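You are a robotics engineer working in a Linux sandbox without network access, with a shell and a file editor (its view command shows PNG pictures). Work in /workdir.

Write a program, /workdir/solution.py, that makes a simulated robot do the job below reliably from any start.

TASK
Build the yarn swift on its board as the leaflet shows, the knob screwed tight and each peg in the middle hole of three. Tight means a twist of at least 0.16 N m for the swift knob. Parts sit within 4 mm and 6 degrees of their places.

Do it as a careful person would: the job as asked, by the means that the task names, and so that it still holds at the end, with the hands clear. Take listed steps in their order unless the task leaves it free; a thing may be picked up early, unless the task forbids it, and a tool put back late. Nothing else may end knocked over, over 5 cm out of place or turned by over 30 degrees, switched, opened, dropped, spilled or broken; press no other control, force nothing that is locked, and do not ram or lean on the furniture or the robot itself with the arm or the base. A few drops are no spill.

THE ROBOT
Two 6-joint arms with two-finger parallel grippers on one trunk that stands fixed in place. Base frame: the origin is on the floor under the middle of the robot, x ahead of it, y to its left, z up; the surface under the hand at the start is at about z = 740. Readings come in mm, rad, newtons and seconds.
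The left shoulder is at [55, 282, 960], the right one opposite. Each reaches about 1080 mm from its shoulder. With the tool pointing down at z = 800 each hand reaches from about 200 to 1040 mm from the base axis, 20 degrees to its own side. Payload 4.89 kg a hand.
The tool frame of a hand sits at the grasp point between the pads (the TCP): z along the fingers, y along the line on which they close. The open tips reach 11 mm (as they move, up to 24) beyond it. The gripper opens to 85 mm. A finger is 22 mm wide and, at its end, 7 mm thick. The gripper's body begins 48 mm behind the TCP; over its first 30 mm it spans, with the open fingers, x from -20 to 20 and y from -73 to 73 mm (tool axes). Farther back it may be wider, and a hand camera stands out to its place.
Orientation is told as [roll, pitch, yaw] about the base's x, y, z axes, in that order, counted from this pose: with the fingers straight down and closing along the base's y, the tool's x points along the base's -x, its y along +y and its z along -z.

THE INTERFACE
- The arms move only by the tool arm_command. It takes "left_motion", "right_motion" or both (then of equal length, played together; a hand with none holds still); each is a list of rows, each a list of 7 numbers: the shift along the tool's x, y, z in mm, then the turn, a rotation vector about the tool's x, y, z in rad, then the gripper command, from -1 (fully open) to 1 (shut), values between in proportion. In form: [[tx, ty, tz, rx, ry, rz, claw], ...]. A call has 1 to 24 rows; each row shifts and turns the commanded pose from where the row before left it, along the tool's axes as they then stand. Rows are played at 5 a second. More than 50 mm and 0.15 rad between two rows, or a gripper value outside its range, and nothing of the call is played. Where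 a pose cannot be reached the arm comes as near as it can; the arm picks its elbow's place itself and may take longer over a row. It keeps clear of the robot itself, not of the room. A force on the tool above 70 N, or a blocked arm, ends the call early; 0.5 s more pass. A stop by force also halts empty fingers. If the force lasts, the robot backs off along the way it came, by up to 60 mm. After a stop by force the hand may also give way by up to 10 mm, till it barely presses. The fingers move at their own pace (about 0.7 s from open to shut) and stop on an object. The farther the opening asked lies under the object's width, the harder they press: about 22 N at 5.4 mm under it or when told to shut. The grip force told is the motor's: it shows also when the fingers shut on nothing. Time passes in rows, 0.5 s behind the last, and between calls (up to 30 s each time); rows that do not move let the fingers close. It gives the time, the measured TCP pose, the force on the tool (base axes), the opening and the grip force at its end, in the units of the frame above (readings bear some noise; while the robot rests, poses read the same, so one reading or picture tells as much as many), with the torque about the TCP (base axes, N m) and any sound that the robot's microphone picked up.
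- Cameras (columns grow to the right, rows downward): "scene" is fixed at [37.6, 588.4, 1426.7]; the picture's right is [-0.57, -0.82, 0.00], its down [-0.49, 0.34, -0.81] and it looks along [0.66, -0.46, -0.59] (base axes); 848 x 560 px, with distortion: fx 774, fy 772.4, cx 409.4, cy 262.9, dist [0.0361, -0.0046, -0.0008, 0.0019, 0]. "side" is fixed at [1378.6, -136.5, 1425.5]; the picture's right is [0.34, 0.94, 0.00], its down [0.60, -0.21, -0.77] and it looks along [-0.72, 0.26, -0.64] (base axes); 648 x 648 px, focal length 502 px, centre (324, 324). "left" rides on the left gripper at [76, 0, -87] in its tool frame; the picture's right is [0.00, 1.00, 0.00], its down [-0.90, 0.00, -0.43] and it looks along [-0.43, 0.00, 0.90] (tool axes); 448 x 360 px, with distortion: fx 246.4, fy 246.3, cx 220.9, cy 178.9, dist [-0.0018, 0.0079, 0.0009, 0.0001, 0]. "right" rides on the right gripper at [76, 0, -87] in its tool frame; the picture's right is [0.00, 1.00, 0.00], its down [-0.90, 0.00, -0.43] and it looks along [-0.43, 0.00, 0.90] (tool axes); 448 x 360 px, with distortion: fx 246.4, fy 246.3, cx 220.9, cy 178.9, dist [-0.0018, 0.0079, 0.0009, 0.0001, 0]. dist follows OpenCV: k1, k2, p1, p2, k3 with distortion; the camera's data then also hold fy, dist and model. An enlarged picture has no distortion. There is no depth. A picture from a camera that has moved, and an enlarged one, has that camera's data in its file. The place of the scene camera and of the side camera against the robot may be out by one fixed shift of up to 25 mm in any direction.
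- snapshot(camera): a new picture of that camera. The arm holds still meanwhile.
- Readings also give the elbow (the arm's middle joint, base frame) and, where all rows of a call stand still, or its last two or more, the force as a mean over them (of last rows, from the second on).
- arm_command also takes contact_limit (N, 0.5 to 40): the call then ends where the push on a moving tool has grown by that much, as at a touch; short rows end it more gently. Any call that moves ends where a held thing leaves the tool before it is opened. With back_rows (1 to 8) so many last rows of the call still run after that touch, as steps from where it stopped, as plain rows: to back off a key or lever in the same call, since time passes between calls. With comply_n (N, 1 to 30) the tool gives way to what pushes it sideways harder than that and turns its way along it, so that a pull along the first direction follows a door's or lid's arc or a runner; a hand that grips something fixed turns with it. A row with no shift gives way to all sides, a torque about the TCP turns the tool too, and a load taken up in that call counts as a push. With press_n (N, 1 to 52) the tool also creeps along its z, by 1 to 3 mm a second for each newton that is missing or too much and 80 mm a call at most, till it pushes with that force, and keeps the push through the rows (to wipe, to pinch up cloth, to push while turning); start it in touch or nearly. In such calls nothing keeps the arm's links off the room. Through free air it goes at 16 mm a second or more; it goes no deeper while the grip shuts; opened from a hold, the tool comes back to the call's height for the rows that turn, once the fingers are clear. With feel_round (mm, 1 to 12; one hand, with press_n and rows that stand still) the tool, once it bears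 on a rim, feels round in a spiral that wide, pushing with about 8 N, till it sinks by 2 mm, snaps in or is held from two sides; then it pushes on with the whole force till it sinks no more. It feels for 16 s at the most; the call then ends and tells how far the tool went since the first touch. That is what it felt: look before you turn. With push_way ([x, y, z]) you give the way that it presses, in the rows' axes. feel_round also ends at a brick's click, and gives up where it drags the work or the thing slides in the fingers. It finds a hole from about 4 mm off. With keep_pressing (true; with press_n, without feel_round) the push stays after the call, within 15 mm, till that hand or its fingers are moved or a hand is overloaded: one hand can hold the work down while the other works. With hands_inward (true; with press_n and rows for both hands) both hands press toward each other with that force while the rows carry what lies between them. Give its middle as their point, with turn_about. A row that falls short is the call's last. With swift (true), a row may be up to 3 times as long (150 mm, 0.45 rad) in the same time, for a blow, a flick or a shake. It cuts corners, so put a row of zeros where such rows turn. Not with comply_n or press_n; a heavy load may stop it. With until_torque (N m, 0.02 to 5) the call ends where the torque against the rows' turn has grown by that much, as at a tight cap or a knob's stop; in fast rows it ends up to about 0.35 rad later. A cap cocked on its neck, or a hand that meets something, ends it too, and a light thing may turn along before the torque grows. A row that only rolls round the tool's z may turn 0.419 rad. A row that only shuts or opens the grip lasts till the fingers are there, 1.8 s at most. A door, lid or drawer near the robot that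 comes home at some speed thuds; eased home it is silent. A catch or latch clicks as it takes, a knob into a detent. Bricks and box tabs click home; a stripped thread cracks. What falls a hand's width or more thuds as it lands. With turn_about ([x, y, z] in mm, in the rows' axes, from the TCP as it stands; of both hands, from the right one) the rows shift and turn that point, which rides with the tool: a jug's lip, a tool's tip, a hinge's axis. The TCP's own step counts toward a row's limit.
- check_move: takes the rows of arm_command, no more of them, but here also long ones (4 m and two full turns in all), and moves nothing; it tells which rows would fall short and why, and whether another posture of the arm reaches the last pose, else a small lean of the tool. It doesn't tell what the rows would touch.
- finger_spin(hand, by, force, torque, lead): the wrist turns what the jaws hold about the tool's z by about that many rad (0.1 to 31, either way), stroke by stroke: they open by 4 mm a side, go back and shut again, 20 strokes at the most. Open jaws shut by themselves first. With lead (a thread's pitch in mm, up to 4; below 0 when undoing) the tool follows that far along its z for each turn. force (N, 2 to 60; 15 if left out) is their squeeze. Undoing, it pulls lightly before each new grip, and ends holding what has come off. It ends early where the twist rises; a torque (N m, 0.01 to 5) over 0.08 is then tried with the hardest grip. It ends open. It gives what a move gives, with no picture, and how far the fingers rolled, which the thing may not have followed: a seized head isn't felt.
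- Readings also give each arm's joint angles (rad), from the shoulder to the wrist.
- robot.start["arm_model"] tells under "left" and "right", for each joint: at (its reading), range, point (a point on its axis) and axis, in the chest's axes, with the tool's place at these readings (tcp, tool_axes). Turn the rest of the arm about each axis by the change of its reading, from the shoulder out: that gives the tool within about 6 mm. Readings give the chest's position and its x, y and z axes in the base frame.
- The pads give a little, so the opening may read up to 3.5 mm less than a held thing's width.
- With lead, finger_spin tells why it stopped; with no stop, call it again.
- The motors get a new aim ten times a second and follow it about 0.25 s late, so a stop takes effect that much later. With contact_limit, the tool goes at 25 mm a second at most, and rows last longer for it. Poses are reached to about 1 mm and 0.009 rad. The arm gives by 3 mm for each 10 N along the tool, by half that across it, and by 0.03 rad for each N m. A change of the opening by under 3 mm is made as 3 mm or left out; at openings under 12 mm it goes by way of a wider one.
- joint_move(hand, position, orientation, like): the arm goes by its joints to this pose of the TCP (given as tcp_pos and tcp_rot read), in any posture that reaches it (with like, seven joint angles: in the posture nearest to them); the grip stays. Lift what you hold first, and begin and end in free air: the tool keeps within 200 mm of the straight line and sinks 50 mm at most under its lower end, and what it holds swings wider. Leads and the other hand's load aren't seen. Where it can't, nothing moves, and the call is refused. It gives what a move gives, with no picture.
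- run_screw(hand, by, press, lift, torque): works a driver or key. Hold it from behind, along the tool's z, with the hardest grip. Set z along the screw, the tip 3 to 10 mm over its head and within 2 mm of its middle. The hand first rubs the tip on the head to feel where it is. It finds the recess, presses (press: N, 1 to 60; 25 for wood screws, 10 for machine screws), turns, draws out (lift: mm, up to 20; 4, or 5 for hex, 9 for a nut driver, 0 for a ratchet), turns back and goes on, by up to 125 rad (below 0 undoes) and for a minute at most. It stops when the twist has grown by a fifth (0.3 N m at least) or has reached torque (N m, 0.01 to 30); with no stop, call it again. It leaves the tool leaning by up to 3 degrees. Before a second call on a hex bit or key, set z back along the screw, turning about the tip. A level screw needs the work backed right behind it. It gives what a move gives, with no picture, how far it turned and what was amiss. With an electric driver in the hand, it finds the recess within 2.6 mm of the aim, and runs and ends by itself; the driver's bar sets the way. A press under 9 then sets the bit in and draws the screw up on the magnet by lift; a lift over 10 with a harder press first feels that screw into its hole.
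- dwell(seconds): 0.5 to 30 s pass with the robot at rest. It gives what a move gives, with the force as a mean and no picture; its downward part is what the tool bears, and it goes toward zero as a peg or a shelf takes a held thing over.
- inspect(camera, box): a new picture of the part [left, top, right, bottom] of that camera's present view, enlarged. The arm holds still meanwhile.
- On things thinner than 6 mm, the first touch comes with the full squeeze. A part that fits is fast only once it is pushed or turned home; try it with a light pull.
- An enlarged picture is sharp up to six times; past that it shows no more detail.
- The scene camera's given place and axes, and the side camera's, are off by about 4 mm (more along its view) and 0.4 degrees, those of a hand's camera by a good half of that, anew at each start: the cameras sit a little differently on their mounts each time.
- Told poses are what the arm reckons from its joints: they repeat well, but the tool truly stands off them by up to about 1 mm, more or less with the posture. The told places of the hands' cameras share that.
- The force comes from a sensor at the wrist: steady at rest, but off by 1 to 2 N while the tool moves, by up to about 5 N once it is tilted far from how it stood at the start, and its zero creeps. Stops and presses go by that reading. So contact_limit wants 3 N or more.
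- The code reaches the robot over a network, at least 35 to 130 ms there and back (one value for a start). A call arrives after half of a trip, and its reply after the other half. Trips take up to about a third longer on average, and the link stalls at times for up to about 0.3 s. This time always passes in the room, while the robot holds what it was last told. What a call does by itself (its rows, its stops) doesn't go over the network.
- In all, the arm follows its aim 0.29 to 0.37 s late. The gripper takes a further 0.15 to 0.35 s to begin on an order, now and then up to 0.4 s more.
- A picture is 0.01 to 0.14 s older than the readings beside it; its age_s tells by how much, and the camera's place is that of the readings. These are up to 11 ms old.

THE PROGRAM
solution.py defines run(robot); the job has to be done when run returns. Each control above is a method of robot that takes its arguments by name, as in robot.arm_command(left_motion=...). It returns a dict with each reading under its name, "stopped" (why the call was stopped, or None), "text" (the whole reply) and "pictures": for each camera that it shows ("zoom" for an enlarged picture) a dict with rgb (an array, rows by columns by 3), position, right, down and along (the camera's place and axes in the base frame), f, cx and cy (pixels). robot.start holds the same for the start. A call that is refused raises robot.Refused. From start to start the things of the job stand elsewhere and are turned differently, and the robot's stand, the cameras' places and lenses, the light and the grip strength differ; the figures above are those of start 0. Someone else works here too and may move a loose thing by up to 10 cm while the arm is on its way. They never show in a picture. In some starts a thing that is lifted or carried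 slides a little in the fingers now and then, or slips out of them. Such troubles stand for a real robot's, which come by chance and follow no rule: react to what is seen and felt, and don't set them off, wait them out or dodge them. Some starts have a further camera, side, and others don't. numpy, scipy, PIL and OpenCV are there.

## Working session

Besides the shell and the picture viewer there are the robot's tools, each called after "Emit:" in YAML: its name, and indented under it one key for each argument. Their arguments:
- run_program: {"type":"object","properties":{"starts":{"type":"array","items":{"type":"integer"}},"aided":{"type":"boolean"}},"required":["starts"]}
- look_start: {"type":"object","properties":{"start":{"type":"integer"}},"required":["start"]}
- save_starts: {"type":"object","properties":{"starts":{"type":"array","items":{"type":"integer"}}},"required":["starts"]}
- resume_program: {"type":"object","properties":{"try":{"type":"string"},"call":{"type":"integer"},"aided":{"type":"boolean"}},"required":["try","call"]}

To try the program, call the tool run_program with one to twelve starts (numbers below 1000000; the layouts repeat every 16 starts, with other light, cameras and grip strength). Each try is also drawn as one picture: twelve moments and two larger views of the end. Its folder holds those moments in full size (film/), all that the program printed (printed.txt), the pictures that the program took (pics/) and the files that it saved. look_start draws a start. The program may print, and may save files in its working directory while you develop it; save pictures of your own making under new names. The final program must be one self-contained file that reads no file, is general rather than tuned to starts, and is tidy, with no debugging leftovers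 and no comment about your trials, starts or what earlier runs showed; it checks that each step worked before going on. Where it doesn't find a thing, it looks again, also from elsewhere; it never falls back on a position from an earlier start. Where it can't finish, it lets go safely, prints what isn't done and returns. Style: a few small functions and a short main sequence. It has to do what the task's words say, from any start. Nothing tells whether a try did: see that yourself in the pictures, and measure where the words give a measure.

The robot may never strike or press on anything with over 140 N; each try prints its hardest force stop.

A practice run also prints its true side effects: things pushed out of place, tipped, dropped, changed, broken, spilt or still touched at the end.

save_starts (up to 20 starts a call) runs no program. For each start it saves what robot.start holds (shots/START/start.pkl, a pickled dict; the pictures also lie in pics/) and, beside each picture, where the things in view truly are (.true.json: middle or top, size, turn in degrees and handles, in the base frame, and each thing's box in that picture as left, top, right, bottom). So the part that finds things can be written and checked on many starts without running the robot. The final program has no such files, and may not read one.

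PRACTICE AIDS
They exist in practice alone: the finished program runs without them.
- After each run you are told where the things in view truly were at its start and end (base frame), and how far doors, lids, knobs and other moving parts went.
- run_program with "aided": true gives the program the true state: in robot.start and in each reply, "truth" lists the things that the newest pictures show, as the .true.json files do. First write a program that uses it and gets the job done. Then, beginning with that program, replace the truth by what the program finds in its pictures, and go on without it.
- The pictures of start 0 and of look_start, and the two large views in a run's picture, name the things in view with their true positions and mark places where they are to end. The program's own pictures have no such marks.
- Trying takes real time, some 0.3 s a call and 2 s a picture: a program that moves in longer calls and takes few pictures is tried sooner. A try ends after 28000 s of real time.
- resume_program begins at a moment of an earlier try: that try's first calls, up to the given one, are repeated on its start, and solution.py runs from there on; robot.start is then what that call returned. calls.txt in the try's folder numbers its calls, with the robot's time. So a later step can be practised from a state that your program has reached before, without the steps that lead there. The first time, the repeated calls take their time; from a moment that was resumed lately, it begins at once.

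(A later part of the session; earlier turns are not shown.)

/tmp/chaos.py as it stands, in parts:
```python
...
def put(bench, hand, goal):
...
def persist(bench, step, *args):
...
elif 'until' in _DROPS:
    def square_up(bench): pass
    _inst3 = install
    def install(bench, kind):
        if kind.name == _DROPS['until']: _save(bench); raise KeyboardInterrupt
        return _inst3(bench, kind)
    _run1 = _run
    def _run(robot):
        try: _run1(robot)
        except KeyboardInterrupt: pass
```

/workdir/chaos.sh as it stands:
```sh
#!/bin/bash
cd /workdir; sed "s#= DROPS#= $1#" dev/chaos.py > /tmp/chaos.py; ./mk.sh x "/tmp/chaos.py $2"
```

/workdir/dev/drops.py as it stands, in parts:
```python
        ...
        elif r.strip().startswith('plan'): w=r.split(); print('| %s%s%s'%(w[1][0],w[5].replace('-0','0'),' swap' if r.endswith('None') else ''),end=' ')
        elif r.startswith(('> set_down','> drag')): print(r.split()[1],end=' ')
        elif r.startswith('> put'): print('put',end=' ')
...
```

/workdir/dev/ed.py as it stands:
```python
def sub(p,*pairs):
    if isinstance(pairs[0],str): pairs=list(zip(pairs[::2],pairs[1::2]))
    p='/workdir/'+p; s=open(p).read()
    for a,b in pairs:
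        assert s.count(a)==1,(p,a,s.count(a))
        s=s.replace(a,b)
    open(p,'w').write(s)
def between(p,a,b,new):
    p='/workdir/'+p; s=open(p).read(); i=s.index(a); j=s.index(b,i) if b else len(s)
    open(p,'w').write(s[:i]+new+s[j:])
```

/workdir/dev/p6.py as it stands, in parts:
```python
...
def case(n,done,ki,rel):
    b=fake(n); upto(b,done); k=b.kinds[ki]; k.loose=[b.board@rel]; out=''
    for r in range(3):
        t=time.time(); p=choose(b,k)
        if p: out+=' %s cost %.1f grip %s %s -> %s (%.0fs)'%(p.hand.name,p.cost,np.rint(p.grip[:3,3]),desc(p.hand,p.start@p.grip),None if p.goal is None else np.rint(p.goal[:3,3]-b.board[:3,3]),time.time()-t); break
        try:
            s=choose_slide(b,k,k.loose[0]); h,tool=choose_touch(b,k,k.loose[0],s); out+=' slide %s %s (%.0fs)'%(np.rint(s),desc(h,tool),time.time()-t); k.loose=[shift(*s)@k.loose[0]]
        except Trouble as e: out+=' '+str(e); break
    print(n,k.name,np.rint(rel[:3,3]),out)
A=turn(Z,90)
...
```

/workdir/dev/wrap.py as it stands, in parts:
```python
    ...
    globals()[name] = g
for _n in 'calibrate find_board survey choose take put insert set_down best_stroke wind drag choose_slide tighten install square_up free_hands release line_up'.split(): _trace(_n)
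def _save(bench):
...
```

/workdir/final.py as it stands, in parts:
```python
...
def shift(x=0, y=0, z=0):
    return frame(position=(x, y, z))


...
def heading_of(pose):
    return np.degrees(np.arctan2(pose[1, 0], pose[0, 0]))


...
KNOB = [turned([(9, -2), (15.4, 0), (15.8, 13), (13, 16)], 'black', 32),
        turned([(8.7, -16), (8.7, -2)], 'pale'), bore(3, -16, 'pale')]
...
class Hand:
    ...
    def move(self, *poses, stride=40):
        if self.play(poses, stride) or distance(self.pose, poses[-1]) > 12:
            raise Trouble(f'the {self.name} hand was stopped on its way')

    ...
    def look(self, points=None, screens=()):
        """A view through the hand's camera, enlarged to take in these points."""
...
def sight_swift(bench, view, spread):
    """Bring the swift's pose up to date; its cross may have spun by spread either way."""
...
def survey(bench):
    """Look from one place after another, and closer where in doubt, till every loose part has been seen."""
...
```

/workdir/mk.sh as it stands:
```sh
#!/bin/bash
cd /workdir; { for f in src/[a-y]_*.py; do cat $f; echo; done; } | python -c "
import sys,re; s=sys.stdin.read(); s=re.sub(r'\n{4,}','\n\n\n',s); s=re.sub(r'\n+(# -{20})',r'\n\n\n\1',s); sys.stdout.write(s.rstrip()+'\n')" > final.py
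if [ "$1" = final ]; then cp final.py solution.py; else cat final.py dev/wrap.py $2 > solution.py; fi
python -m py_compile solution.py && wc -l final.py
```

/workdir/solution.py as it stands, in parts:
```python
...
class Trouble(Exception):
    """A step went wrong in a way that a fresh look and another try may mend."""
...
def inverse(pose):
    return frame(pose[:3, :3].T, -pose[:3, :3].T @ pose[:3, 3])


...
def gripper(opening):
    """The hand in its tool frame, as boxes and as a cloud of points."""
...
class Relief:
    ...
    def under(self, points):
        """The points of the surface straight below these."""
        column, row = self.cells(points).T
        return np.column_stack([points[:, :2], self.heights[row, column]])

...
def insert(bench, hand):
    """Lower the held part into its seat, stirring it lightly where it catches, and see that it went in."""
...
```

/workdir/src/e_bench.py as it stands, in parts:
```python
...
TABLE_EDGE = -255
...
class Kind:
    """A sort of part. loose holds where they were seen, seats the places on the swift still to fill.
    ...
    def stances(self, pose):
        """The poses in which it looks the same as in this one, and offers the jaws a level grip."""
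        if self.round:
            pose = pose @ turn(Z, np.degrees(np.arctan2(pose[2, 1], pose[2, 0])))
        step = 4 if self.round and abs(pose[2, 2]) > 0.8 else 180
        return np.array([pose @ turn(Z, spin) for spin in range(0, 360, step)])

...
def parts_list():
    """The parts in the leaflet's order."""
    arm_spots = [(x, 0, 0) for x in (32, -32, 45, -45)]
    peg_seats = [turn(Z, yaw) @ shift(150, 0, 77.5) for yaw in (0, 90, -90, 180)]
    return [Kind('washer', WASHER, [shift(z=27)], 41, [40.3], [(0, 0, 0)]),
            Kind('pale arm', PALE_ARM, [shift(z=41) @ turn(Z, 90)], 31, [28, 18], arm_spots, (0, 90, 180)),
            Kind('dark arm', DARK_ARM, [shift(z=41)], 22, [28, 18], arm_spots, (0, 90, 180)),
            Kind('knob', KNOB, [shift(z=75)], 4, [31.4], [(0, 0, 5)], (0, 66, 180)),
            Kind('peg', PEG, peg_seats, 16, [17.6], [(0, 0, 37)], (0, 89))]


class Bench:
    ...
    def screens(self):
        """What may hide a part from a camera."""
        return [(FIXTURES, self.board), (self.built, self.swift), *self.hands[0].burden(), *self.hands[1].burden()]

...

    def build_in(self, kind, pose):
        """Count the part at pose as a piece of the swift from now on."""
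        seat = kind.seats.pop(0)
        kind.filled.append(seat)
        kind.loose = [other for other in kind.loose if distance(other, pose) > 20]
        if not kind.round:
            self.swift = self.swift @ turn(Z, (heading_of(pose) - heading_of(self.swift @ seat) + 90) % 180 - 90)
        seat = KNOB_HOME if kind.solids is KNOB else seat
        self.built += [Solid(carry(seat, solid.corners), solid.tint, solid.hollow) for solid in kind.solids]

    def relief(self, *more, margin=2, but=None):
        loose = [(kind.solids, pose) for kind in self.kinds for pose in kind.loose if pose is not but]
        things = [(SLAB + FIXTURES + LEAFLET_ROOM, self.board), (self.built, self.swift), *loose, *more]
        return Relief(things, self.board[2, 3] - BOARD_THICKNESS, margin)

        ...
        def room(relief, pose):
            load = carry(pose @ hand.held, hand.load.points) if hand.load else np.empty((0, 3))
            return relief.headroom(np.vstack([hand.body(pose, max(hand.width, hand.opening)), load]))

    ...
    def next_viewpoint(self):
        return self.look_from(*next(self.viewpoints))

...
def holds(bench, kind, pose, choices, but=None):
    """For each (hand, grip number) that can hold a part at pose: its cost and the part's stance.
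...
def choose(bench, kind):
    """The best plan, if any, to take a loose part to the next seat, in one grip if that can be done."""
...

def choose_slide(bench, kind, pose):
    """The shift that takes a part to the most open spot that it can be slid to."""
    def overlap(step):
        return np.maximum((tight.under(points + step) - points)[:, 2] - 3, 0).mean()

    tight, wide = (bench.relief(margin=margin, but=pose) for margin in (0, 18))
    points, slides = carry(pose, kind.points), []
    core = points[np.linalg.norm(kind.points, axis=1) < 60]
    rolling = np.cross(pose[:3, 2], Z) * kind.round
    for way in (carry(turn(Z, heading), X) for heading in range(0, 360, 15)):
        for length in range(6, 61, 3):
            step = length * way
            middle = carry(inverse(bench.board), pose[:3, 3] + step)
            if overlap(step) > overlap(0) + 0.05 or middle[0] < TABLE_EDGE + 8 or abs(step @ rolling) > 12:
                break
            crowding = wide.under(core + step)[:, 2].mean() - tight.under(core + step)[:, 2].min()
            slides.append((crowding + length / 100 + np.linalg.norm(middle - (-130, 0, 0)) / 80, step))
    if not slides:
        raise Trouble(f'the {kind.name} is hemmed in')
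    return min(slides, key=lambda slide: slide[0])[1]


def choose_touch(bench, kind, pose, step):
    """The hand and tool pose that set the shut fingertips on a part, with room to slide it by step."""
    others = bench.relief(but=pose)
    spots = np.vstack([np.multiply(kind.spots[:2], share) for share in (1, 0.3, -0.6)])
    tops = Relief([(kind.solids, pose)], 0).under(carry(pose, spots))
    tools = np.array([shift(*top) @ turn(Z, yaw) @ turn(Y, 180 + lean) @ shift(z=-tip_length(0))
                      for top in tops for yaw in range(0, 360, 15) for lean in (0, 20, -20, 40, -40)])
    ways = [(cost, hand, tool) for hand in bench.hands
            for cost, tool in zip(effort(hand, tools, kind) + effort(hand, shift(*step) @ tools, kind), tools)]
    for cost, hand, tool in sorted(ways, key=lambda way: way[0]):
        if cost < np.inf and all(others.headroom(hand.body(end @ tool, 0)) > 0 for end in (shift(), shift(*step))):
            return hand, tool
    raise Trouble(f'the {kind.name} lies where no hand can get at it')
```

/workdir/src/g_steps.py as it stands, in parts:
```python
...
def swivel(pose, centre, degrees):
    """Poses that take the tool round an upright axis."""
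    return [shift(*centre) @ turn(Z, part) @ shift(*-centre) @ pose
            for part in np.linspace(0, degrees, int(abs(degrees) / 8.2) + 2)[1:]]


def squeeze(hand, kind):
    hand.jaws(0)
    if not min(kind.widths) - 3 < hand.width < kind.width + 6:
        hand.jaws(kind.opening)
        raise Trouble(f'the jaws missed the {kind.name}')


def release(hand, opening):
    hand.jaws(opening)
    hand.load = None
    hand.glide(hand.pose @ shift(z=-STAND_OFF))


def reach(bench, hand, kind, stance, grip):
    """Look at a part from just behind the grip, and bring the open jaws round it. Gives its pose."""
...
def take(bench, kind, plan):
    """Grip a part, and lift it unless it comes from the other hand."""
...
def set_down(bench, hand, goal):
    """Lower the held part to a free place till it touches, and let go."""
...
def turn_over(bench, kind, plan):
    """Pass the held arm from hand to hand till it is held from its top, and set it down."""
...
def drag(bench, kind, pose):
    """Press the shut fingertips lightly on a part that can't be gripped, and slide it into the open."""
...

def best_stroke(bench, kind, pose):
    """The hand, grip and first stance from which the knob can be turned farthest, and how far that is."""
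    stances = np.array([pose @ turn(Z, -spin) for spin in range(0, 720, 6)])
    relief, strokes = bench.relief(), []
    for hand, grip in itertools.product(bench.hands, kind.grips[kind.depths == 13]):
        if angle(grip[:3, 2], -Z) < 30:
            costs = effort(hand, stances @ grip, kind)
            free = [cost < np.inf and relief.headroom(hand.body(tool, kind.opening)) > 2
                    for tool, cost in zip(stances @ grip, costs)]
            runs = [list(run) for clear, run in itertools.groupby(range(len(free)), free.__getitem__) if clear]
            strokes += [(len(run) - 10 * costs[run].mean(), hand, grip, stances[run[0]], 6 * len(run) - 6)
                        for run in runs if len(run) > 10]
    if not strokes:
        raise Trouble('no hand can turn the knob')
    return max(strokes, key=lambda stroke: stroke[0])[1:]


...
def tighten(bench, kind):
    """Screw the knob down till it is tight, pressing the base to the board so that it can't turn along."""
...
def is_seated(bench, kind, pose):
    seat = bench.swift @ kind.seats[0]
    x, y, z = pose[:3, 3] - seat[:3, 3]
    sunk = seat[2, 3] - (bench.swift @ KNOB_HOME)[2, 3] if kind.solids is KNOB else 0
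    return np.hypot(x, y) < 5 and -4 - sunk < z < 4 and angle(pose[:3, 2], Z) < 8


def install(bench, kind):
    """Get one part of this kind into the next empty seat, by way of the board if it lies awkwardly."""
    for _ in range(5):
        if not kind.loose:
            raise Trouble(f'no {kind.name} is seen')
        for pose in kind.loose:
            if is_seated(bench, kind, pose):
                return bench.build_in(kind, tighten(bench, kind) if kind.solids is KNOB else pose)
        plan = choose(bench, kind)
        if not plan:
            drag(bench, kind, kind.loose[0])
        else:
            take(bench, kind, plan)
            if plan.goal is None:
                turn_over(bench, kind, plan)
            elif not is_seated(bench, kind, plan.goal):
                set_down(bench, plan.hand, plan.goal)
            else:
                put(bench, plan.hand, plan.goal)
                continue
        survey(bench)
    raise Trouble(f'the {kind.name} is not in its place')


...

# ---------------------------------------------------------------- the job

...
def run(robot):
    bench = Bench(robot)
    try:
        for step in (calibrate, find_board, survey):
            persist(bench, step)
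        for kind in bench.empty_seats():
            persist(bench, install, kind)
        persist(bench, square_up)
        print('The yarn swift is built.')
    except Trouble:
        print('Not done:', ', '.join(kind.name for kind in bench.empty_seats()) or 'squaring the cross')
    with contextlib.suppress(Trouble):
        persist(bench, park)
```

```bash
cd /workdir && cp -r src /tmp/src_024 && mkdir -p dev/keep && cp runs/024_start208/solution.py dev/keep/solution_024.py && cat dev/ed.py && python - <<'E'
import sys; sys.path.insert(0,'dev')
from ed import *
between('src/e_bench.py','def choose_slide','def choose_touch','''def choose_slide(bench, kind, pose):
    """The shift that takes a part to where it leaves the jaws the most room."""
    def overlap(relief, points):
        return np.maximum((relief.under(points) - points)[:, 2] - 3, 0).mean()

    tight, wide = (bench.relief(margin=margin, but=pose) for margin in (0, 18))
    tools = np.vstack(kind.stances(pose)[::8, None] @ kind.grips[kind.depths == 6])
    jaws = [carry(tool, gripper(round(kind.opening))[1]) for tool in tools if tool[2, 2] < tools[:, 2, 2].min() + 0.01]
    points, rolling, slides = carry(pose, kind.points), np.cross(pose[:3, 2], Z) * kind.round, []
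    for way in (carry(turn(Z, heading), X) for heading in range(0, 360, 15)):
        for step in np.outer(range(6, 61, 3), way):
            ahead = carry(inverse(bench.board), pose[:3, 3] + step)[0]
            if (overlap(tight, points + step) > overlap(tight, points) + 0.05
                    or ahead < TABLE_EDGE + 8 or abs(step @ rolling) > 16):
                break
            crowding = min(overlap(wide, cloud + step) for cloud in jaws)
            slides.append((20 * crowding + np.linalg.norm(step) / 100 + abs(ahead + 130) / 80, step))
    if not slides:
        raise Trouble(f'the {kind.name} is hemmed in')
    return min(slides, key=lambda slide: slide[0])[1]


''')
sub('src/e_bench.py',"(0, 66, 180))","(0, 66, 90, 180))")
E
grep -n "def choose_touch" -B3 src/e_bench.py; cd dev; export OMP_NUM_THREADS=1 OPENBLAS_NUM_THREADS=1; time python p6.py
```

```text
def sub(p,*pairs):
    if isinstance(pairs[0],str): pairs=list(zip(pairs[::2],pairs[1::2]))
    p='/workdir/'+p; s=open(p).read()
    for a,b in pairs:
        assert s.count(a)==1,(p,a,s.count(a))
        s=s.replace(a,b)
    open(p,'w').write(s)
def between(p,a,b,new):
    p='/workdir/'+p; s=open(p).read(); i=s.index(a); j=s.index(b,i) if b else len(s)
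    open(p,'w').write(s[:i]+new+s[j:])
267-    return min(slides, key=lambda slide: slide[0])[1]
268-
269-
270:def choose_touch(bench, kind, pose, step):
12 pale arm [-150.   10.    9.]  slide [32.  9.  0.] lean  0 roll    6 str 544 (4s) right cost 6.0 grip [32.  0. 18.] lean  0 roll  -64 str 610 -> [ 0.  0. 41.] (1s)
12 pale arm [-105.   10.    9.]  left cost 9.2 grip [-54.   0.  19.] lean 25 roll   74 str 547 -> [ 0.  0. 41.] (1s)
12 dark arm [-230.   10.   -3.]  right cost 34.5 grip [32.  0. 29.] lean  0 roll  -60 str 517 -> [ 0.  0. 41.] (1s)
12 pale arm [-180.   10.   27.]  right cost 5.4 grip [32.  0. 18.] lean  0 roll  -62 str 558 -> [ 0.  0. 41.] (2s)
12 pale arm [27.  0. 36.]  right cost 11.3 grip [ 45.  -0. -23.] lean 24 roll  -68 str 643 -> None (4s)
12 pale arm [20.  0. 38.]  slide [-0. -6.  0.] lean  0 roll    1 str 693 (2s) slide [0. 6. 0.] lean  0 roll    1 str 691 (2s) slide [-0. -6.  0.] lean  0 roll    1 str 693 (2s)
3 peg [149. 148.  -3.]  the peg lies where no hand can get at it
3 peg [300. -60.  -3.]  the peg lies where no hand can get at it
3 peg [ 125. -100.   -3.]  slide [ -0. -60.   0.] lean 20 roll  -28 str 724 (1s) slide [-0. -6.  0.] lean  0 roll   -1 str 783 (0s) slide [-2. -6.  0.] lean  0 roll   -1 str 781 (0s)
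3 peg [-63.  63.   8.]  slide [-29.  -8.   0.] lean  0 roll  -37 str 586 (0s) slide [-26.  -7.   0.] lean  0 roll  -13 str 538 (0s) left cost 12.5 grip [-19.   0.  46.] lean 25 roll  -44 str 595 -> [-140.  150.   44.] (3s)
3 peg [   0. -150.    8.]  slide [15. 15.  0.] lean 20 roll   56 str 752 (0s) slide [18. 10.  0.] lean 20 roll   73 str 718 (0s) left cost 13.4 grip [18.  0. 37.] lean  0 roll  159 str 772 -> [-140.  150.   44.] (2s)
3 peg [ -20. -150.    8.]  the peg lies where no hand can get at it
3 peg [ -24. -352.    4.]  right cost 12.3 grip [-19.   0.  46.] lean 36 roll   75 str 559 -> [-140. -150.   44.] (3s)
3 washer [136. -50.  -7.]  left cost 7.1 grip [-0.  0. 20.] lean  0 roll  -11 str 797 -> [ 0.  0. 27.] (2s)
real	0m36.860s
user	0m35.701s
sys	0m0.985s
```

```bash
cd /workdir && python - <<'E'
import sys; sys.path.insert(0,'dev')
from ed import *
sub('src/e_bench.py',"""    tight, wide = (bench.relief(margin=margin, but=pose) for margin in (0, 18))
    tools =""","""    reliefs = [bench.relief(margin=margin, but=pose) for margin in (0, 10, 20)]
    tools =""",
"""            if (overlap(tight, points + step) > overlap(tight, points) + 0.05
""","""            if (overlap(reliefs[0], points + step) > overlap(reliefs[0], points) + 0.05
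""",
"""            crowding = min(overlap(wide, cloud + step) for cloud in jaws)
            slides.append((20 * crowding""","""            crowding = min(sum(overlap(relief, cloud + step) for relief in reliefs) for cloud in jaws)
            slides.append((20 * crowding""")
between('src/g_steps.py','def install','# ---------------------------------------------------------------- the job','''def install(bench, kind):
    """Get one part of this kind into the next empty seat, by way of the board if it lies awkwardly."""
    for _ in range(6):
        for pose in kind.loose:
            if is_seated(bench, kind, pose):
                return bench.build_in(kind, tighten(bench, kind) if kind.solids is KNOB else pose)
        plan = kind.loose and choose(bench, kind)
        if not plan:
            make_room(bench, kind)
        else:
            take(bench, kind, plan)
            if plan.goal is None:
                turn_over(bench, kind, plan)
            elif not is_seated(bench, kind, plan.goal):
                set_down(bench, plan.hand, plan.goal)
            else:
                put(bench, plan.hand, plan.goal)
                continue
        survey(bench)
    raise Trouble(f'the {kind.name} is not in its place')


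''')
sub('src/g_steps.py','''def best_stroke(''','''def turn_cross(bench, heading=0):
    """Spin the cross till it stands at this heading on the board."""
    cross = Kind('cross', bench.built, [], 0, [28], [(80, 0, 41), (-80, 0, 41)])
    for _ in range(8):
        hand = bench.next_viewpoint()
        sight_swift(bench, hand.look(carry(bench.swift, cross.points), bench.screens()), 90)
        spin = np.clip(bench.spin_to(heading), -25, 25)
        if abs(spin) < (4 if heading else 1.3):
            return
        ways = holds(bench, cross, bench.swift, itertools.product(bench.hands, range(len(cross.grips))))
        if not ways:
            break
        (hand, number), (_, stance) = min(ways.items(), key=lambda way: way[1][0] + cross.weakness[way[0][1]])
        stance = reach(bench, hand, cross, stance, cross.grips[number])
        squeeze(hand, cross)
        hand.move(*swivel(hand.pose, stance[:3, 3], spin), stride=3)
        bench.swift = bench.swift @ turn(Z, spin)
        release(hand, cross.opening)
    raise Trouble('the cross does not stand as it should')


def make_room(bench, kind):
    """Get at a part that is not seen or can't be gripped: spin the cross off it, or else slide it out."""
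    x, y, z = carry(inverse(bench.board), kind.loose[0][:3, 3]) if kind.loose else X
    heading = np.degrees(np.arctan2(y, x)) % 90 - 45
    if bench.kinds[2].filled and np.hypot(x, y) < 290 and abs(bench.spin_to(heading)) > 8:
        turn_cross(bench, heading)
    elif kind.loose:
        drag(bench, kind, kind.loose[0])
    else:
        raise Trouble(f'no {kind.name} is seen')


def best_stroke(''',"persist(bench, square_up)","persist(bench, turn_cross)")
sub('src/e_bench.py','''    def build_in(self''','''    def spin_to(self, heading):
        """How far the cross has to turn to stand at this heading on the board."""
        return (heading - heading_of(inverse(self.board) @ self.swift) + 90) % 180 - 90

    def build_in(self''')
sub('dev/wrap.py','install square_up free_hands','install turn_cross make_room free_hands')
sub('dev/chaos.py','def square_up(bench): pass\n','pass\n')
sub('dev/drops.py',"('> set_down','> drag')","('> set_down','> drag','> turn_cross')")
sub('dev/p6.py',"""        try:
            s=choose_slide""","""        x,y,_=carry(inverse(b.board),k.loose[0][:3,3]); hd=np.degrees(np.arctan2(y,x))%90-45
        if b.kinds[2].filled and np.hypot(x,y)<290 and abs(b.spin_to(hd))>8: b.swift=b.board@turn(Z,hd); out+=' turn %.0f'%hd; continue
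        try:
            s=choose_slide""","range(3)","range(5)")
E
cat > dev/p7.py <<'E'
from p6 import *
L=turn(Y,90); K=turn(Y,66)
for n in map(int,sys.argv[1:]):
    case(n,7,4,shift(125,-100,-3)@A@L); case(n,7,4,shift(-63,63,8)@turn(Z,45)@L); case(n,7,4,shift(0,-150,8)@L);case(n,7,4,shift(-20,-150,8)@A@L)
    case(n,7,4,shift(-51,-141,8)@turn(Z,-90)@L); case(n,6,4,shift(-47,111,8)@A@L); case(n,7,4,shift(-150,5,8)@A@L); case(n,7,4,shift(160,-15,-3)@turn(Z,30)@L)
    case(n,3,3,shift(8,-199,15)@K); case(n,3,3,shift(18,-141,15)@A@K); case(n,3,3,shift(44,183,16)@turn(X,180)); case(n,3,3,shift(55,-86,16)); case(n,3,3,shift(147,-73,3)@K)
E
cd dev; export OMP_NUM_THREADS=1 OPENBLAS_NUM_THREADS=1; (python p7.py 3 > /tmp/a.txt 2>&1 &  python p7.py 4 > /tmp/b.txt 2>&1; wait); cat /tmp/a.txt /tmp/b.txt | sed -E 's/ +/ /g; s/\([0-9]+s\)//g' | cut -c1-260
```

```text
3 peg [ 125. -100. -3.] slide [ -0. -60. 0.] lean 20 roll -28 str 724  slide [16. -9. 0.] lean 0 roll -1 str 783  slide [12. -3. 0.] lean 20 roll -2 str 706  left cost 12.7 grip [-19. 0. 46.] lean 25 roll -104 str 801 -> [-140. 150. 44.] 
3 peg [-63. 63. 8.] slide [-29. -8. 0.] lean 0 roll -37 str 586  turn 14 slide [-52. -30. 0.] lean 0 roll 2 str 538  left cost 11.2 grip [-19. 0. 46.] lean 25 roll -46 str 575 -> [-140. 150. 44.] 
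3 peg [ 0. -150. 8.] turn -45 left cost 13.6 grip [-18. 0. 37.] lean 0 roll -23 str 756 -> [-180. 0. 8.] 
3 peg [ -20. -150. 8.] turn 37 left cost 12.7 grip [18. 0. 37.] lean 0 roll 68 str 688 -> [-180. 0. 8.] 
3 peg [ -51. -141. 8.] turn 25 left cost 11.9 grip [-19. 0. 46.] lean 25 roll 53 str 775 -> [-140. 150. 44.] 
3 peg [-47. 111. 8.] turn -22 left cost 11.6 grip [-19. 0. 46.] lean 25 roll -82 str 538 -> [-140. 150. 44.] 
3 peg [-150. 5. 8.] left cost 10.9 grip [-19. 0. 46.] lean 25 roll -93 str 453 -> [-140. 150. 44.] 
3 peg [160. -15. -3.] turn 40 slide [ -5. -20. 0.] lean 0 roll -28 str 793  slide [ -5. -17. 0.] lean 20 roll 18 str 729  turn 26 left cost 25.7 grip [19. 0. 28.] lean 25 roll 134 str 771 -> [-180. 0. 8.] 
3 knob [ 8. -199. 15.] turn -43 right cost 8.0 grip [-12. 0. 17.] lean 21 roll 13 str 767 -> [ 0. 0. 75.] 
3 knob [ 18. -141. 15.] turn -38 left cost 7.1 grip [-7. 0. 12.] lean 21 roll -108 str 687 -> [ 0. 0. 75.] 
3 knob [ 44. 183. 16.] turn 31 left cost 127.9 grip [-13. 0. -11.] lean 40 roll 89 str 650 -> [-180. 0. 16.] 
3 knob [ 55. -86. 16.] left cost 7.2 grip [-0. 0. 25.] lean 0 roll 25 str 741 -> [ 0. 0. 75.] 
3 knob [147. -73. 3.] left cost 14.0 grip [-17. 0. 5.] lean 24 roll -17 str 731 -> [-140. 150. 14.] 
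4 peg [ 125. -100. -3.] slide [ -0. -60. 0.] lean 20 roll 166 str 812  slide [16. -9. 0.] lean 20 roll -2 str 789  slide [12. -3. 0.] lean 40 roll -32 str 751  slide [ 8. -5. 0.] lean 40 roll -17 str 750  slide [0. 6. 0.] lean 40 roll -17 str 756 
4 peg [-63. 63. 8.] slide [-29. -8. 0.] lean 0 roll -36 str 682  turn 14 slide [-52. -30. 0.] lean 0 roll 4 str 631  left cost 12.4 grip [-19. 0. 46.] lean 25 roll -46 str 673 -> [-140. 150. 44.] 
4 peg [ 0. -150. 8.] turn -45 right cost 16.1 grip [-18. 0. 37.] lean 0 roll 16 str 807 -> [-180. 0. 8.] 
4 peg [ -20. -150. 8.] turn 37 left cost 13.9 grip [18. 0. 37.] lean 0 roll 70 str 775 -> [-180. 0. 8.] 
4 peg [ -51. -141. 8.] turn 25 right cost 13.3 grip [-19. 0. 46.] lean 25 roll 99 str 671 -> [-180. 0. 44.] 
4 peg [-47. 111. 8.] turn -22 left cost 12.9 grip [-19. 0. 46.] lean 25 roll -83 str 639 -> [-140. 150. 44.] 
4 peg [-150. 5. 8.] left cost 12.2 grip [-19. 0. 46.] lean 25 roll -92 str 551 -> [-140. 150. 44.] 
4 peg [160. -15. -3.] turn 40 slide [ -5. -20. 0.] lean 20 roll 34 str 807  the peg lies where no hand can get at it
4 knob [ 8. -199. 15.] turn -43 slide [-58. 16. 0.] lean 0 roll -1 str 761  turn 30 left cost 16.4 grip [-19. 0. -4.] lean 49 roll -22 str 662 -> [-180. 0. 14.] 
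4 knob [ 18. -141. 15.] turn -38 left cost 7.7 grip [-7. 0. 12.] lean 21 roll -106 str 779 -> [ 0. 0. 75.] 
4 knob [ 44. 183. 16.] turn 31 left cost 128.5 grip [-13. 0. -11.] lean 40 roll 91 str 745 -> [-180. 0. 16.] 
4 knob [ 55. -86. 16.] left cost 9.0 grip [-4. 0. 27.] lean 10 roll 28 str 788 -> [ 0. 0. 75.] 
4 knob [147. -73. 3.] turn 19 slide [-15. 0. 0.] lean 40 roll -134 str 786  left cost 16.1 grip [10. 0. 5.] lean 24 roll 165 str 811 -> [-140. 150. 16.] 
```

```bash
cd /workdir && ./chaos.sh "{'peg':2,'knob':1,'range':(0.25,0.8),'seed':2,'patience':1}"
```

```text
1322 final.py
```

Emit:
run_program:
  starts: [3,5,7,9,12,13]
  aided: true

```text
start 3: the program ran to its end; ended at 554 s after 316 calls; force stops 0; side effects: none; picture: runs/026_start3/film.png
truly, at the start (base frame, mm): bearing washer middle [735.0, 324.0, 757.0], turned -76.0 degrees; pale swift arm middle [635.0, 110.0, 761.0], turned -90.0 degrees; dark swift arm middle [575.0, 110.0, 761.0], turned -90.0 degrees; swift peg middle [685.0, 380.0, 797.0], turned -90.0 degrees; swift peg middle [755.0, 380.0, 797.0], turned -90.0 degrees; swift peg middle [685.0, -160.0, 797.0], turned -90.0 degrees; swift peg middle [755.0, -160.0, 797.0], turned -90.0 degrees; swift knob middle [830.0, -69.0, 768.0], turned 38.0 degrees; orange t-shirt middle [681.0, 728.0, 772.0], its own corners (two of the hem, then the upper outer ends) [[686.0, 649.0, 741.0], [677.0, 721.0, 741.0], [779.0, 777.0, 741.0], [604.0, 673.0, 741.0]], the middle of its top edge [703.0, 812.0, 745.0], 20% lying open
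truly, at the end (base frame, mm): bearing washer middle [754.0, 111.0, 779.0], turned -21.0 degrees; pale swift arm middle [754.0, 110.0, 793.0], turned -91.0 degrees; dark swift arm middle [754.0, 110.0, 793.0], turned 180.0 degrees; swift peg middle [685.0, 380.0, 797.0], turned -90.0 degrees; swift peg middle [755.0, 380.0, 797.0], turned -90.0 degrees; swift peg middle [685.0, -160.0, 797.0], turned -90.0 degrees; swift peg middle [755.0, -160.0, 797.0], turned -90.0 degrees; swift knob middle [1062.0, -47.0, 754.0], turned -136.0 degrees
Not done: knob, peg, peg, peg, peg
clock 554 real 689 pics 151

start 5: the program ran to its end; ended at 1244 s after 696 calls; force stops 0; side effects: swift peg0 on the floor; picture: runs/026_start5/film.png
truly, at the start (base frame, mm): bearing washer middle [796.0, 209.0, 757.0], turned 100.0 degrees; pale swift arm middle [735.0, 10.0, 761.0], turned -90.0 degrees; dark swift arm middle [675.0, 10.0, 761.0], turned -90.0 degrees; swift peg middle [785.0, 280.0, 797.0], turned -90.0 degrees; swift peg middle [855.0, 280.0, 797.0], turned -90.0 degrees; swift peg middle [785.0, -260.0, 797.0], turned -90.0 degrees; swift peg middle [855.0, -260.0, 797.0], turned -90.0 degrees; swift knob middle [957.0, -269.0, 768.0], turned 87.0 degrees; orange t-shirt middle [781.0, 628.0, 772.0], its own corners (two of the hem, then the upper outer ends) [[786.0, 549.0, 741.0], [777.0, 621.0, 741.0], [879.0, 677.0, 741.0], [704.0, 573.0, 741.0]], the middle of its top edge [803.0, 712.0, 745.0], 20% lying open
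truly, at the end (base frame, mm): bearing washer middle [854.0, 10.0, 779.0], turned 10.0 degrees; pale swift arm middle [853.0, 10.0, 793.0], turned -114.0 degrees; dark swift arm middle [853.0, 10.0, 793.0], turned -25.0 degrees; swift peg middle [548.0, 43.0, 8.0], turned 148.0 degrees; swift peg middle [822.0, 242.0, 768.0], turned 61.0 degrees; swift peg middle [990.0, -52.0, 829.0], turned -94.0 degrees; swift peg middle [913.0, 148.0, 829.0], turned -78.0 degrees; swift knob middle [853.0, 10.0, 819.0], turned -26.0 degrees
Not done: squaring the cross
clock 1244 real 1560 pics 260

start 7: the program ran to its end; ended at 1418 s after 818 calls; force stops 0; side effects: none; picture: runs/026_start7/film.png
truly, at the start (base frame, mm): bearing washer middle [870.0, 151.0, 757.0], turned -169.0 degrees; pale swift arm middle [735.0, -40.0, 761.0], turned -90.0 degrees; dark swift arm middle [675.0, -40.0, 761.0], turned -90.0 degrees; swift peg middle [785.0, 230.0, 797.0], turned -90.0 degrees; swift peg middle [855.0, 230.0, 797.0], turned -90.0 degrees; swift peg middle [785.0, -310.0, 797.0], turned -90.0 degrees; swift peg middle [855.0, -310.0, 797.0], turned -90.0 degrees; swift knob middle [947.0, -254.0, 768.0], turned -154.0 degrees; orange t-shirt middle [781.0, 578.0, 772.0], its own corners (two of the hem, then the upper outer ends) [[786.0, 499.0, 741.0], [777.0, 571.0, 741.0], [879.0, 627.0, 741.0], [704.0, 523.0, 741.0]], the middle of its top edge [803.0, 662.0, 745.0], 20% lying open; swift board middle [805.0, -40.0, 755.0], turned -90.0 degrees; swift base middle [855.0, -40.0, 783.0], turned -90.0 degrees
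truly, at the end (base frame, mm): bearing washer middle [855.0, -40.0, 779.0], turned -168.0 degrees; pale swift arm middle [856.0, -40.0, 793.0], turned -110.0 degrees; dark swift arm middle [856.0, -40.0, 793.0], turned 159.0 degrees; swift peg middle [996.0, -94.0, 829.0], turned -111.0 degrees; swift peg middle [908.0, 101.0, 829.0], turned -57.0 degrees; swift peg middle [804.0, -180.0, 829.0], turned 96.0 degrees; swift peg middle [925.0, -141.0, 760.0], turned 170.0 degrees; swift knob middle [856.0, -40.0, 819.0], turned 153.0 degrees
Not done: squaring the cross
clock 1418 real 1998 pics 179

start 9: the program ran to its end; ended at 2049 s after 1182 calls; force stops 0; side effects: swift peg0 on the floor; swift peg3 on the floor; picture: runs/026_start9/film.png
truly, at the start (base frame, mm): bearing washer middle [757.0, 262.0, 757.0], turned 140.0 degrees; pale swift arm middle [685.0, 110.0, 761.0], turned -90.0 degrees; dark swift arm middle [625.0, 110.0, 761.0], turned -90.0 degrees; swift peg middle [735.0, 380.0, 797.0], turned -90.0 degrees; swift peg middle [805.0, 380.0, 797.0], turned -90.0 degrees; swift peg middle [735.0, -160.0, 797.0], turned -90.0 degrees; swift peg middle [805.0, -160.0, 797.0], turned -90.0 degrees; swift knob middle [890.0, -74.0, 768.0], turned 61.0 degrees; swift board middle [755.0, 110.0, 755.0], turned -90.0 degrees; swift base middle [805.0, 110.0, 783.0], turned -90.0 degrees
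truly, at the end (base frame, mm): bearing washer middle [805.0, 110.0, 779.0], turned 102.0 degrees; pale swift arm middle [805.0, 110.0, 793.0], turned -129.0 degrees; dark swift arm middle [805.0, 110.0, 793.0], turned -39.0 degrees; swift peg middle [448.0, 109.0, 8.0], turned -157.0 degrees; swift peg middle [986.0, 198.0, 748.0], turned -166.0 degrees; swift peg middle [921.0, 15.0, 829.0], turned -105.0 degrees; swift peg middle [350.0, -283.0, 8.0], turned 79.0 degrees; swift knob middle [805.0, 110.0, 819.0], turned 12.0 degrees
Not done: squaring the cross
clock 2049 real 2372 pics 564

start 12: the program ran to its end; ended at 3114 s after 1469 calls; force stops 0; side effects: swift peg2 on the floor; swift peg3 on the floor; picture: runs/026_start12/film.png
truly, at the start (base frame, mm): bearing washer middle [764.0, 91.0, 757.0], turned 161.0 degrees; pale swift arm middle [635.0, -40.0, 761.0], turned -90.0 degrees; dark swift arm middle [575.0, -40.0, 761.0], turned -90.0 degrees; swift peg middle [685.0, 230.0, 797.0], turned -90.0 degrees; swift peg middle [755.0, 230.0, 797.0], turned -90.0 degrees; swift peg middle [685.0, -310.0, 797.0], turned -90.0 degrees; swift peg middle [755.0, -310.0, 797.0], turned -90.0 degrees; swift knob middle [833.0, -304.0, 768.0], turned 77.0 degrees; swift base middle [755.0, -40.0, 783.0], turned -90.0 degrees; swift board middle [705.0, -40.0, 755.0], turned -90.0 degrees
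truly, at the end (base frame, mm): bearing washer middle [755.0, -41.0, 779.0], turned -171.0 degrees; pale swift arm middle [755.0, -41.0, 793.0], turned -114.0 degrees; dark swift arm middle [755.0, -41.0, 793.0], turned 155.0 degrees; swift peg middle [891.0, -104.0, 829.0], turned -117.0 degrees; swift peg middle [816.0, 96.0, 829.0], turned 173.0 degrees; swift peg middle [287.0, -569.0, 8.0], turned -53.0 degrees; swift peg middle [-297.0, -755.0, 8.0], turned 134.0 degrees; swift knob middle [755.0, -41.0, 819.0], turned -87.0 degrees; orange t-shirt middle [681.0, 578.0, 772.0], its own corners (two of the hem, then the upper outer ends) [[686.0, 499.0, 741.0], [677.0, 571.0, 741.0], [779.0, 627.0, 741.0], [604.0, 523.0, 741.0]], the middle of its top edge [703.0, 662.0, 745.0], 20% lying open
Not done: squaring the cross
clock 3114 real 3894 pics 681

start 13: the program ran to its end; ended at 1619 s after 855 calls; force stops 0; side effects: none; picture: runs/026_start13/film.png
truly, at the start (base frame, mm): bearing washer middle [724.0, 94.0, 757.0], turned -38.0 degrees; pale swift arm middle [585.0, -40.0, 761.0], turned -90.0 degrees; dark swift arm middle [525.0, -40.0, 761.0], turned -90.0 degrees; swift peg middle [635.0, 230.0, 797.0], turned -90.0 degrees; swift peg middle [705.0, 230.0, 797.0], turned -90.0 degrees; swift peg middle [635.0, -310.0, 797.0], turned -90.0 degrees; swift peg middle [705.0, -310.0, 797.0], turned -90.0 degrees; swift knob middle [807.0, -180.0, 768.0], turned -34.0 degrees; swift board middle [655.0, -40.0, 755.0], turned -90.0 degrees; swift base middle [705.0, -40.0, 783.0], turned -90.0 degrees; orange t-shirt middle [631.0, 578.0, 772.0], its own corners (two of the hem, then the upper outer ends) [[636.0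, 499.0, 741.0], [627.0, 571.0, 741.0], [729.0, 627.0, 741.0], [554.0, 523.0, 741.0]], the middle of its top edge [653.0, 662.0, 745.0], 20% lying open; leaflet middle [1029.0, 217.0, 873.0], turned -103.0 degrees
truly, at the end (base frame, mm): bearing washer middle [706.0, -41.0, 779.0], turned -115.0 degrees; pale swift arm middle [706.0, -40.0, 793.0], turned -92.0 degrees; dark swift arm middle [706.0, -40.0, 793.0], turned 179.0 degrees; swift peg middle [856.0, -42.0, 829.0], turned -95.0 degrees; swift peg middle [711.0, 110.0, 829.0], turned -92.0 degrees; swift peg middle [556.0, -38.0, 829.0], turned -75.0 degrees; swift peg middle [701.0, -190.0, 829.0], turned -30.0 degrees; swift knob middle [706.0, -41.0, 819.0], turned -48.0 degrees; orange t-shirt middle [631.0, 578.0, 772.0], its own corners (two of the hem, then the upper outer ends) [[636.0, 499.0, 741.0], [627.0, 571.0, 741.0], [729.0, 627.0, 741.0], [554.0, 523.0, 741.0]], the middle of its top edge [653.0, 662.0, 745.0], 20% lying open
The yarn swift is built.
clock 1619 real 1953 pics 266
```

```bash
cd /workdir; python dev/drops.py 026 | cut -c1-600
```

```text
026_start3 | 164 !the left hand was stopped on its way | l0 put | l-5 
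  278 knob at [ 19 -44 113] > [ 307 -157 2]/64/-136 drag drag drag | 454 !the knob lies where no hand can get at it drag drag | 536 !the knob lies where no hand can get at it | GAVE UP 
026_start5 
  187 knob at [ 22 -61 113] > [ 41 -235 14]/64/47 turn_cross | 257 !the cross does not stand as it should | r-25 put tighten | r-35 
  563 peg at [ -24 -224 115] > [ -42 -239 44]/0/-120 | r-35 
  616 peg at [ 26 -232 114] > [ 18 -242 44]/1/-70 | r-35 put | l-5 
  691 peg at [-15 214 115] > [-63 192 8]/89/-41 | l-5 
  745 peg at [ 24 216 116] > [-34 232 16]/73/56 [-69 198 8]/89/-40 | r-35 put | l-45 
  837 peg at [-63 -59 124] > [-307 33 -744]/89/148 [-33 232 16]/73/61 turn_cross | 997 !the cross does not stand as it should turn_cross | 1158 !the cross does not stand as it should | GAVE UP turn_cross | 1172 !the cross does not stand as it should turn_cross | 1201 !the cross does not stand as it should | GAVE UP turn_cross | 1217 !the cross does not stand as it should turn_cross | 1232 !the cross does not stand as it should | GAVE UP 
026_start7 
  163 knob at [ 65 -153 113] > [ 66 -148 14]/64/-162 turn_cross | r-45 put tighten | r-25 
  859 peg at [ 71 -125 115] > [ 55 -183 8]/89/133 | r-25 
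  912 peg at [ 80 -147 114] > [ 70 -100 8]/89/170 [ 59 -188 8]/89/-42 | r-25 put | l-10 
  987 peg at [ 7 257 115] > [ 1 271 45]/0/-96 | l-10 
  1020 peg at [ 2 272 114] > [ 1 271 45]/0/-136 | l-5 put | r-65 set_down | r0 
  1149 peg at [-110 -148 114] > [-182 -174 8]/89/148 | r-45 
  1217 peg at [-161 -156 152] > [-149 -179 8]/89/-15 | r-65 set_down | r0 put turn_cross | 1345 !the cross does not stand as it should turn_cross | 1372 !the cross does not stand as it should | GAVE UP turn_cross | 1387 !the cross does not stand as it should turn_cross | 1404 !the cross does not stand as it should | GAVE UP 
026_start9 
  161 knob at [ 80 -169 113] > [ 84 -180 16]/0/68 | r-5 put tighten | l-15 
  475 peg at [ 8 176 116] > [ 73 197 8]/89/36 | l-15 
  537 peg at [101 89 115] > [128 74 4]/100/-142 | l-15 put | l-15 
  649 peg at [ 2 -108 154] > [-454 -393 -744]/89/79 [127 73 4]/100/-142 | l-90 set_down | l0 | 1002 !the peg is not where it should be | l-10 | 1183 !the peg is not where it should be | GAVE UP | l0 | 1194 !the peg is not where it should be | l-45 
  1269 peg at [-38 -88 124] > [-356 -1 -744]/89/-157 [-454 -393 -744]/89/79 [127 73 4]/100/-143 turn_cross drag drag | 1777 !the peg lies where no hand can get at it drag | 1922 !the peg lies where no hand can get at it | GAVE UP turn_cross | 1969 !the cross does not stand as it should turn_cross | 2007 !the cross does not stand as it should | GAVE UP turn_cross | 2022 !the cross does not stand as it should turn_cross | 2036 !the cross does not stand as it should | GAVE UP 
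026_start12 | 55 !the washer is not where it should be | l0 put | r0 put | r0 put | r0 
  250 knob at [ 49 -161 113] > [ 42 -185 14]/64/111 turn_cross | 312 !the cross does not stand as it should | r-45 put tighten | r-5 
  639 peg at [ 22 -177 115] > [ 57 -173 8]/89/-74 | r-5 
  722 peg at [ 103 -115 115] > [ 153 -132 -4]/89/32 | r-5 put | l0 
  804 peg at [ 13 243 116] > [-23 205 8]/89/171 | r-90 set_down | l-45 
  927 peg at [-73 132 140] > [-51 189 8]/89/-18 | l0 | 1025 !the peg is not where it should be turn_cross | 1069 !the cross does not stand as it should drag | l-65 set_down | l0 put | l-65 set_down | r0 
  1371 peg at [-110 -80 114] > [-468 -529 -744]/89/-53 | r90 set_down [1582 stopped in row 21 (right hand): the held thing left the tool; the comm] | 1582 !the right hand was stopped on its way | r-45 
  1775 peg at [ -3 -141 146] > [-468 -529 -744]/89/-53 [ 13 -182 8]/89/-3 | r90 set_down | r0 put turn_cross | 2169 !the cross does not stand as it should | r0 
  2293 peg at [-94 -41 186] > [-468 -529 -744]/89/-53 [-1052 -715 -744]/89/134 turn_cross | 2641 !the cross does not stand as it should turn_cross | 3006 !the cross does not stand as it should | GAVE UP turn_cross | 3043 !the cross does not stand as it should turn_cross | 3079 !the cross does not stand as it should | GAVE UP 
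026_start13 
  164 knob at [ 69 -94 94] > [ 77 -105 15]/0/-26 | r0 put tighten | r0 
  450 peg at [ 41 -135 114] > [ 41 -107 7]/89/-23 | r-5 
  520 peg at [ 76 -137 114] > [ 116 -155 6]/105/-86 | l-10 put | l0 
  621 peg at [ 1 271 115] > [ 2 270 44]/0/-80 | l0 
  655 peg at [ 3 221 115] > [ 2 232 43]/0/-51 | l0 put turn_cross drag drag | r-115 set_down | r-45 
  884 peg at [-99 -92 123] > [ -88 -103 32]/45/-104 | r90 set_down | r0 
  1007 peg at [-130 -147 134] > [-141 -149 43]/1/-51 | r-45 put turn_cross | 1069 !the cross does not stand as it should | r0 
  1124 peg at [-139 -52 114] > [-98 -34 17]/70/-62 drag drag drag drag drag drag | 1317 !the peg is not in its place drag | r-115 set_down | l-65 | 1436 !the peg is not where it should be | l-45 
  1498 peg at [-153 97 129] > [-95 138 7]/89/-38 | l-45 put turn_cross | 1564 !the cross does not stand as it should turn_cross 
```

```bash
cd /workdir && f(){ awk -v a=$2 -v b=$3 '$1>=a && $1<=b' runs/$1/log.txt | grep -v -E " cmd |> release|> free_hands|SAVED" | grep -v -E "peg 0\.[0-4]" | sed -E 's/ +/ /g' | cut -c1-175 | tail -${4:-14}; echo; }; f 026_start9 640 1003 22; f 026_start12 925 1026 12; f 026_start13 1380 1437 12
```

```text
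 917.3 fit#190 base 0.89 [805. 109.3 751.7] tilt 0.4 hd -0.4 moved [ 0.2 -0.1 -0.2] err [-0. -0.7 0.2] true tilt 0 yaw -90.0 pale [(-90.0, 0)]
 917.3 fit#193 peg 0.94 [936.5 185.3 750.4] tilt 98.2 hd 33.2 moved [22.3 8.2 -9.9] err [ 5.5 2.3 -5.6] true tilt 100 yaw -142.0
 929.2 fit#195 base 0.87 [804. 108.9 750.9] tilt 0.5 hd -0.5 moved [-1. -0.4 -1. ] 
 929.2 fit#197 peg 0.69 [662.5 296. 780.7] tilt 13.4 hd 0.9 moved [ 12.3 1.8 -14.9] err [-4.5 35. 20.7] true tilt 89 yaw 177.0
 929.2 fit#198 peg 0.55 [657.7 245. 798.1] tilt 15.5 hd 3.8 moved [-4.5 4.8 2.5] err [ -9.3 -16. 38.1] true tilt 89 yaw 177.0
 939.9 fit#200 base 0.90 [804.8 108.8 752.2] tilt 0.4 hd -0.3 moved [ 0.8 -0.1 0.3] 
 939.9 fit#202 peg 0.81 [663.6 247.7 776.2] tilt 20.6 hd -8.8 moved [ 10.4 7.5 -19.4] err [ -3.4 -13.3 16.2] true tilt 89 yaw 177.0
 951.6 fit#205 base 0.80 [803.4 109.4 750.9] tilt 0.3 hd -0.4 moved [-1.5 0.6 -1. ] err [-1.6 -0.6 -0.6] true tilt 0 yaw -90.0 pale [(-90.0, 0)]
 951.6 fit#207 peg 0.68 [1030.2 2.6 748.3] tilt 89.3 hd 38.4 moved [-3.9 8.6 -0. ] err [ 75.2 -105.4 -80.7] true tilt 0 yaw -67.0
 951.6 fit#209 peg 0.50 [918.7 198.4 774.8] tilt 7.4 hd -15.8 moved [ 4.5 -5.7 -20.8] err [-12.3 15.4 18.8] true tilt 100 yaw -142.0
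 963.0 fit#210 base 0.89 [805.6 110.3 752.2] tilt 0.3 hd -0.1 moved [2.2 0.8 0.3] err [0.6 0.3 0.7] true tilt 0 yaw -90.0 pale [(-90.0, 0)]
 963.0 fit#212 peg 0.67 [671. 223.9 795.3] tilt 9.8 hd 1.5 moved [ 2.8 -7.3 -0.3] err [ 4. -37.1 35.3] true tilt 89 yaw 177.0
 975.3 fit#215 base 0.90 [805. 109.4 751.3] tilt 0.6 hd -0.6 moved [-0.6 -0.8 -0.6] err [-0. -0.6 -0.2] true tilt 0 yaw -90.0 pale [(-90.0, 0)]
 975.3 fit#219 peg 0.58 [936.2 181.4 751.6] tilt 79.9 hd 17.5 moved [22.1 1.3 -8.7] err [ 5.2 -1.6 -4.4] true tilt 100 yaw -142.0
 988.5 fit#220 base 0.91 [805.2 108.8 751.6] tilt 0.4 hd -0.4 moved [ 0.2 -0.7 -0.3] err [ 0.2 -1.2 0.1] true tilt 0 yaw -90.0 pale [(-90.0, 0)]
 988.5 fit#222 peg 0.89 [935.5 184.4 751.6] tilt 98.9 hd 32.5 moved [21.4 7.3 -8.8] err [ 4.5 1.4 -4.4] true tilt 100 yaw -142.0
 988.5 > choose peg
 988.5 plan left cost 5.0 inlean -0 grip [-0. 0. 48.2] from [663.9 247.2 776.3] tilt 20.4 hd -54.9 to [806.1 259.4 827.9] tilt 0.4 hd -3.0
 988.5 > take peg
1002.7 ! take the peg is not where it should be
1002.7 ! install the peg is not where it should be
1002.7 ! MISHAP the peg is not where it should be

 982.8 fit#184 peg 0.67 [701.1 125.3 780.3] tilt 18.3 hd -6.5 moved [-22.5 17.4 -15.8] err [ -2.9 -23.7 20.3] true tilt 89 yaw -18.0
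 982.8 fit#185 peg 0.69 [727.6 139.6 768.8] tilt 92.4 hd 173.6 moved [-1.8 -7.3 7.9] err [23.6 -9.4 8.8] true tilt 89 yaw -18.0
 998.0 fit#186 base 0.89 [753.6 -42. 751.8] tilt 0.9 hd -24.7 moved [-0.1 -0.6 -0.6] err [-1.4 -1. 0.3] true tilt 0 yaw -90.0 pale [(-114.0, 0)]
1011.4 fit#191 base 0.92 [754.5 -40.7 752.7] tilt 0.6 hd -24.4 moved [0.9 1.3 0.3] err [-0.5 0.3 1.2] true tilt 0 yaw -90.0 pale [(-114.0, 0)]
1011.4 fit#194 peg 0.87 [693.6 133.5 786.2] tilt 18.9 hd -1.2 moved [ -5.8 -16.3 -9.9] err [-10.4 -15.5 26.2] true tilt 89 yaw -18.0
1011.4 > install peg
1011.4 > choose peg
1011.4 plan left cost 5.5 inlean -0 grip [-0. 0. 48.2] from [693.6 133.5 786.2] tilt 18.9 hd -75.3 to [817.3 95.7 829.9] tilt 0.6 hd -12.6
1011.4 > take peg
1025.8 ! take the peg is not where it should be
1025.8 ! install the peg is not where it should be
1025.8 ! MISHAP the peg is not where it should be

1397.0 > survey
1403.6 fit#230 base 0.91 [705.8 -41.9 751.5] tilt 0.7 hd -23.3 moved [ 0.4 -1.5 -1.2] err [-0.2 -0.9 0. ] true tilt 0 yaw -91.0 pale [(-113.0, 0)]
1403.6 fit#232 peg 0.70 [807. 232. 761.2] tilt 88.8 hd 164.6 moved [-0.7 2.6 0.1] err [ 42. 135. -67.8] true tilt 0 yaw -113.0
1403.6 fit#234 peg 0.68 [911.9 -15.8 749. ] tilt 91.0 hd 143.8 moved [-4.5 -4.2 -0.1] err [ 68.9 86.2 -80. ] true tilt 0 yaw -119.0
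1422.0 fit#237 base 0.90 [704.3 -41.9 751.7] tilt 1.1 hd -23.8 moved [-1.5 -0. -1. ] err [-1.7 -0.9 0.2] true tilt 0 yaw -91.0 pale [(-113.0, 0)]
1422.0 fit#239 peg 0.96 [565.1 111.7 760.9] tilt 90.8 hd 179.0 moved [-0.4 1. -0.3] err [-0.9 -0.3 0.9] true tilt 89 yaw -1.0
1422.0 > choose peg
1422.0 plan left cost 11.1 inlean -65 grip [-19.2 0. 46. ] from [565.1 111.7 760.9] tilt 90.8 hd -91.0 to [565.5 110.7 796.4] tilt 0.0 hd -32.5
1422.0 > take peg
1436.3 ! take the peg is not where it should be
1436.3 ! install the peg is not where it should be
1436.3 ! MISHAP the peg is not where it should be
```

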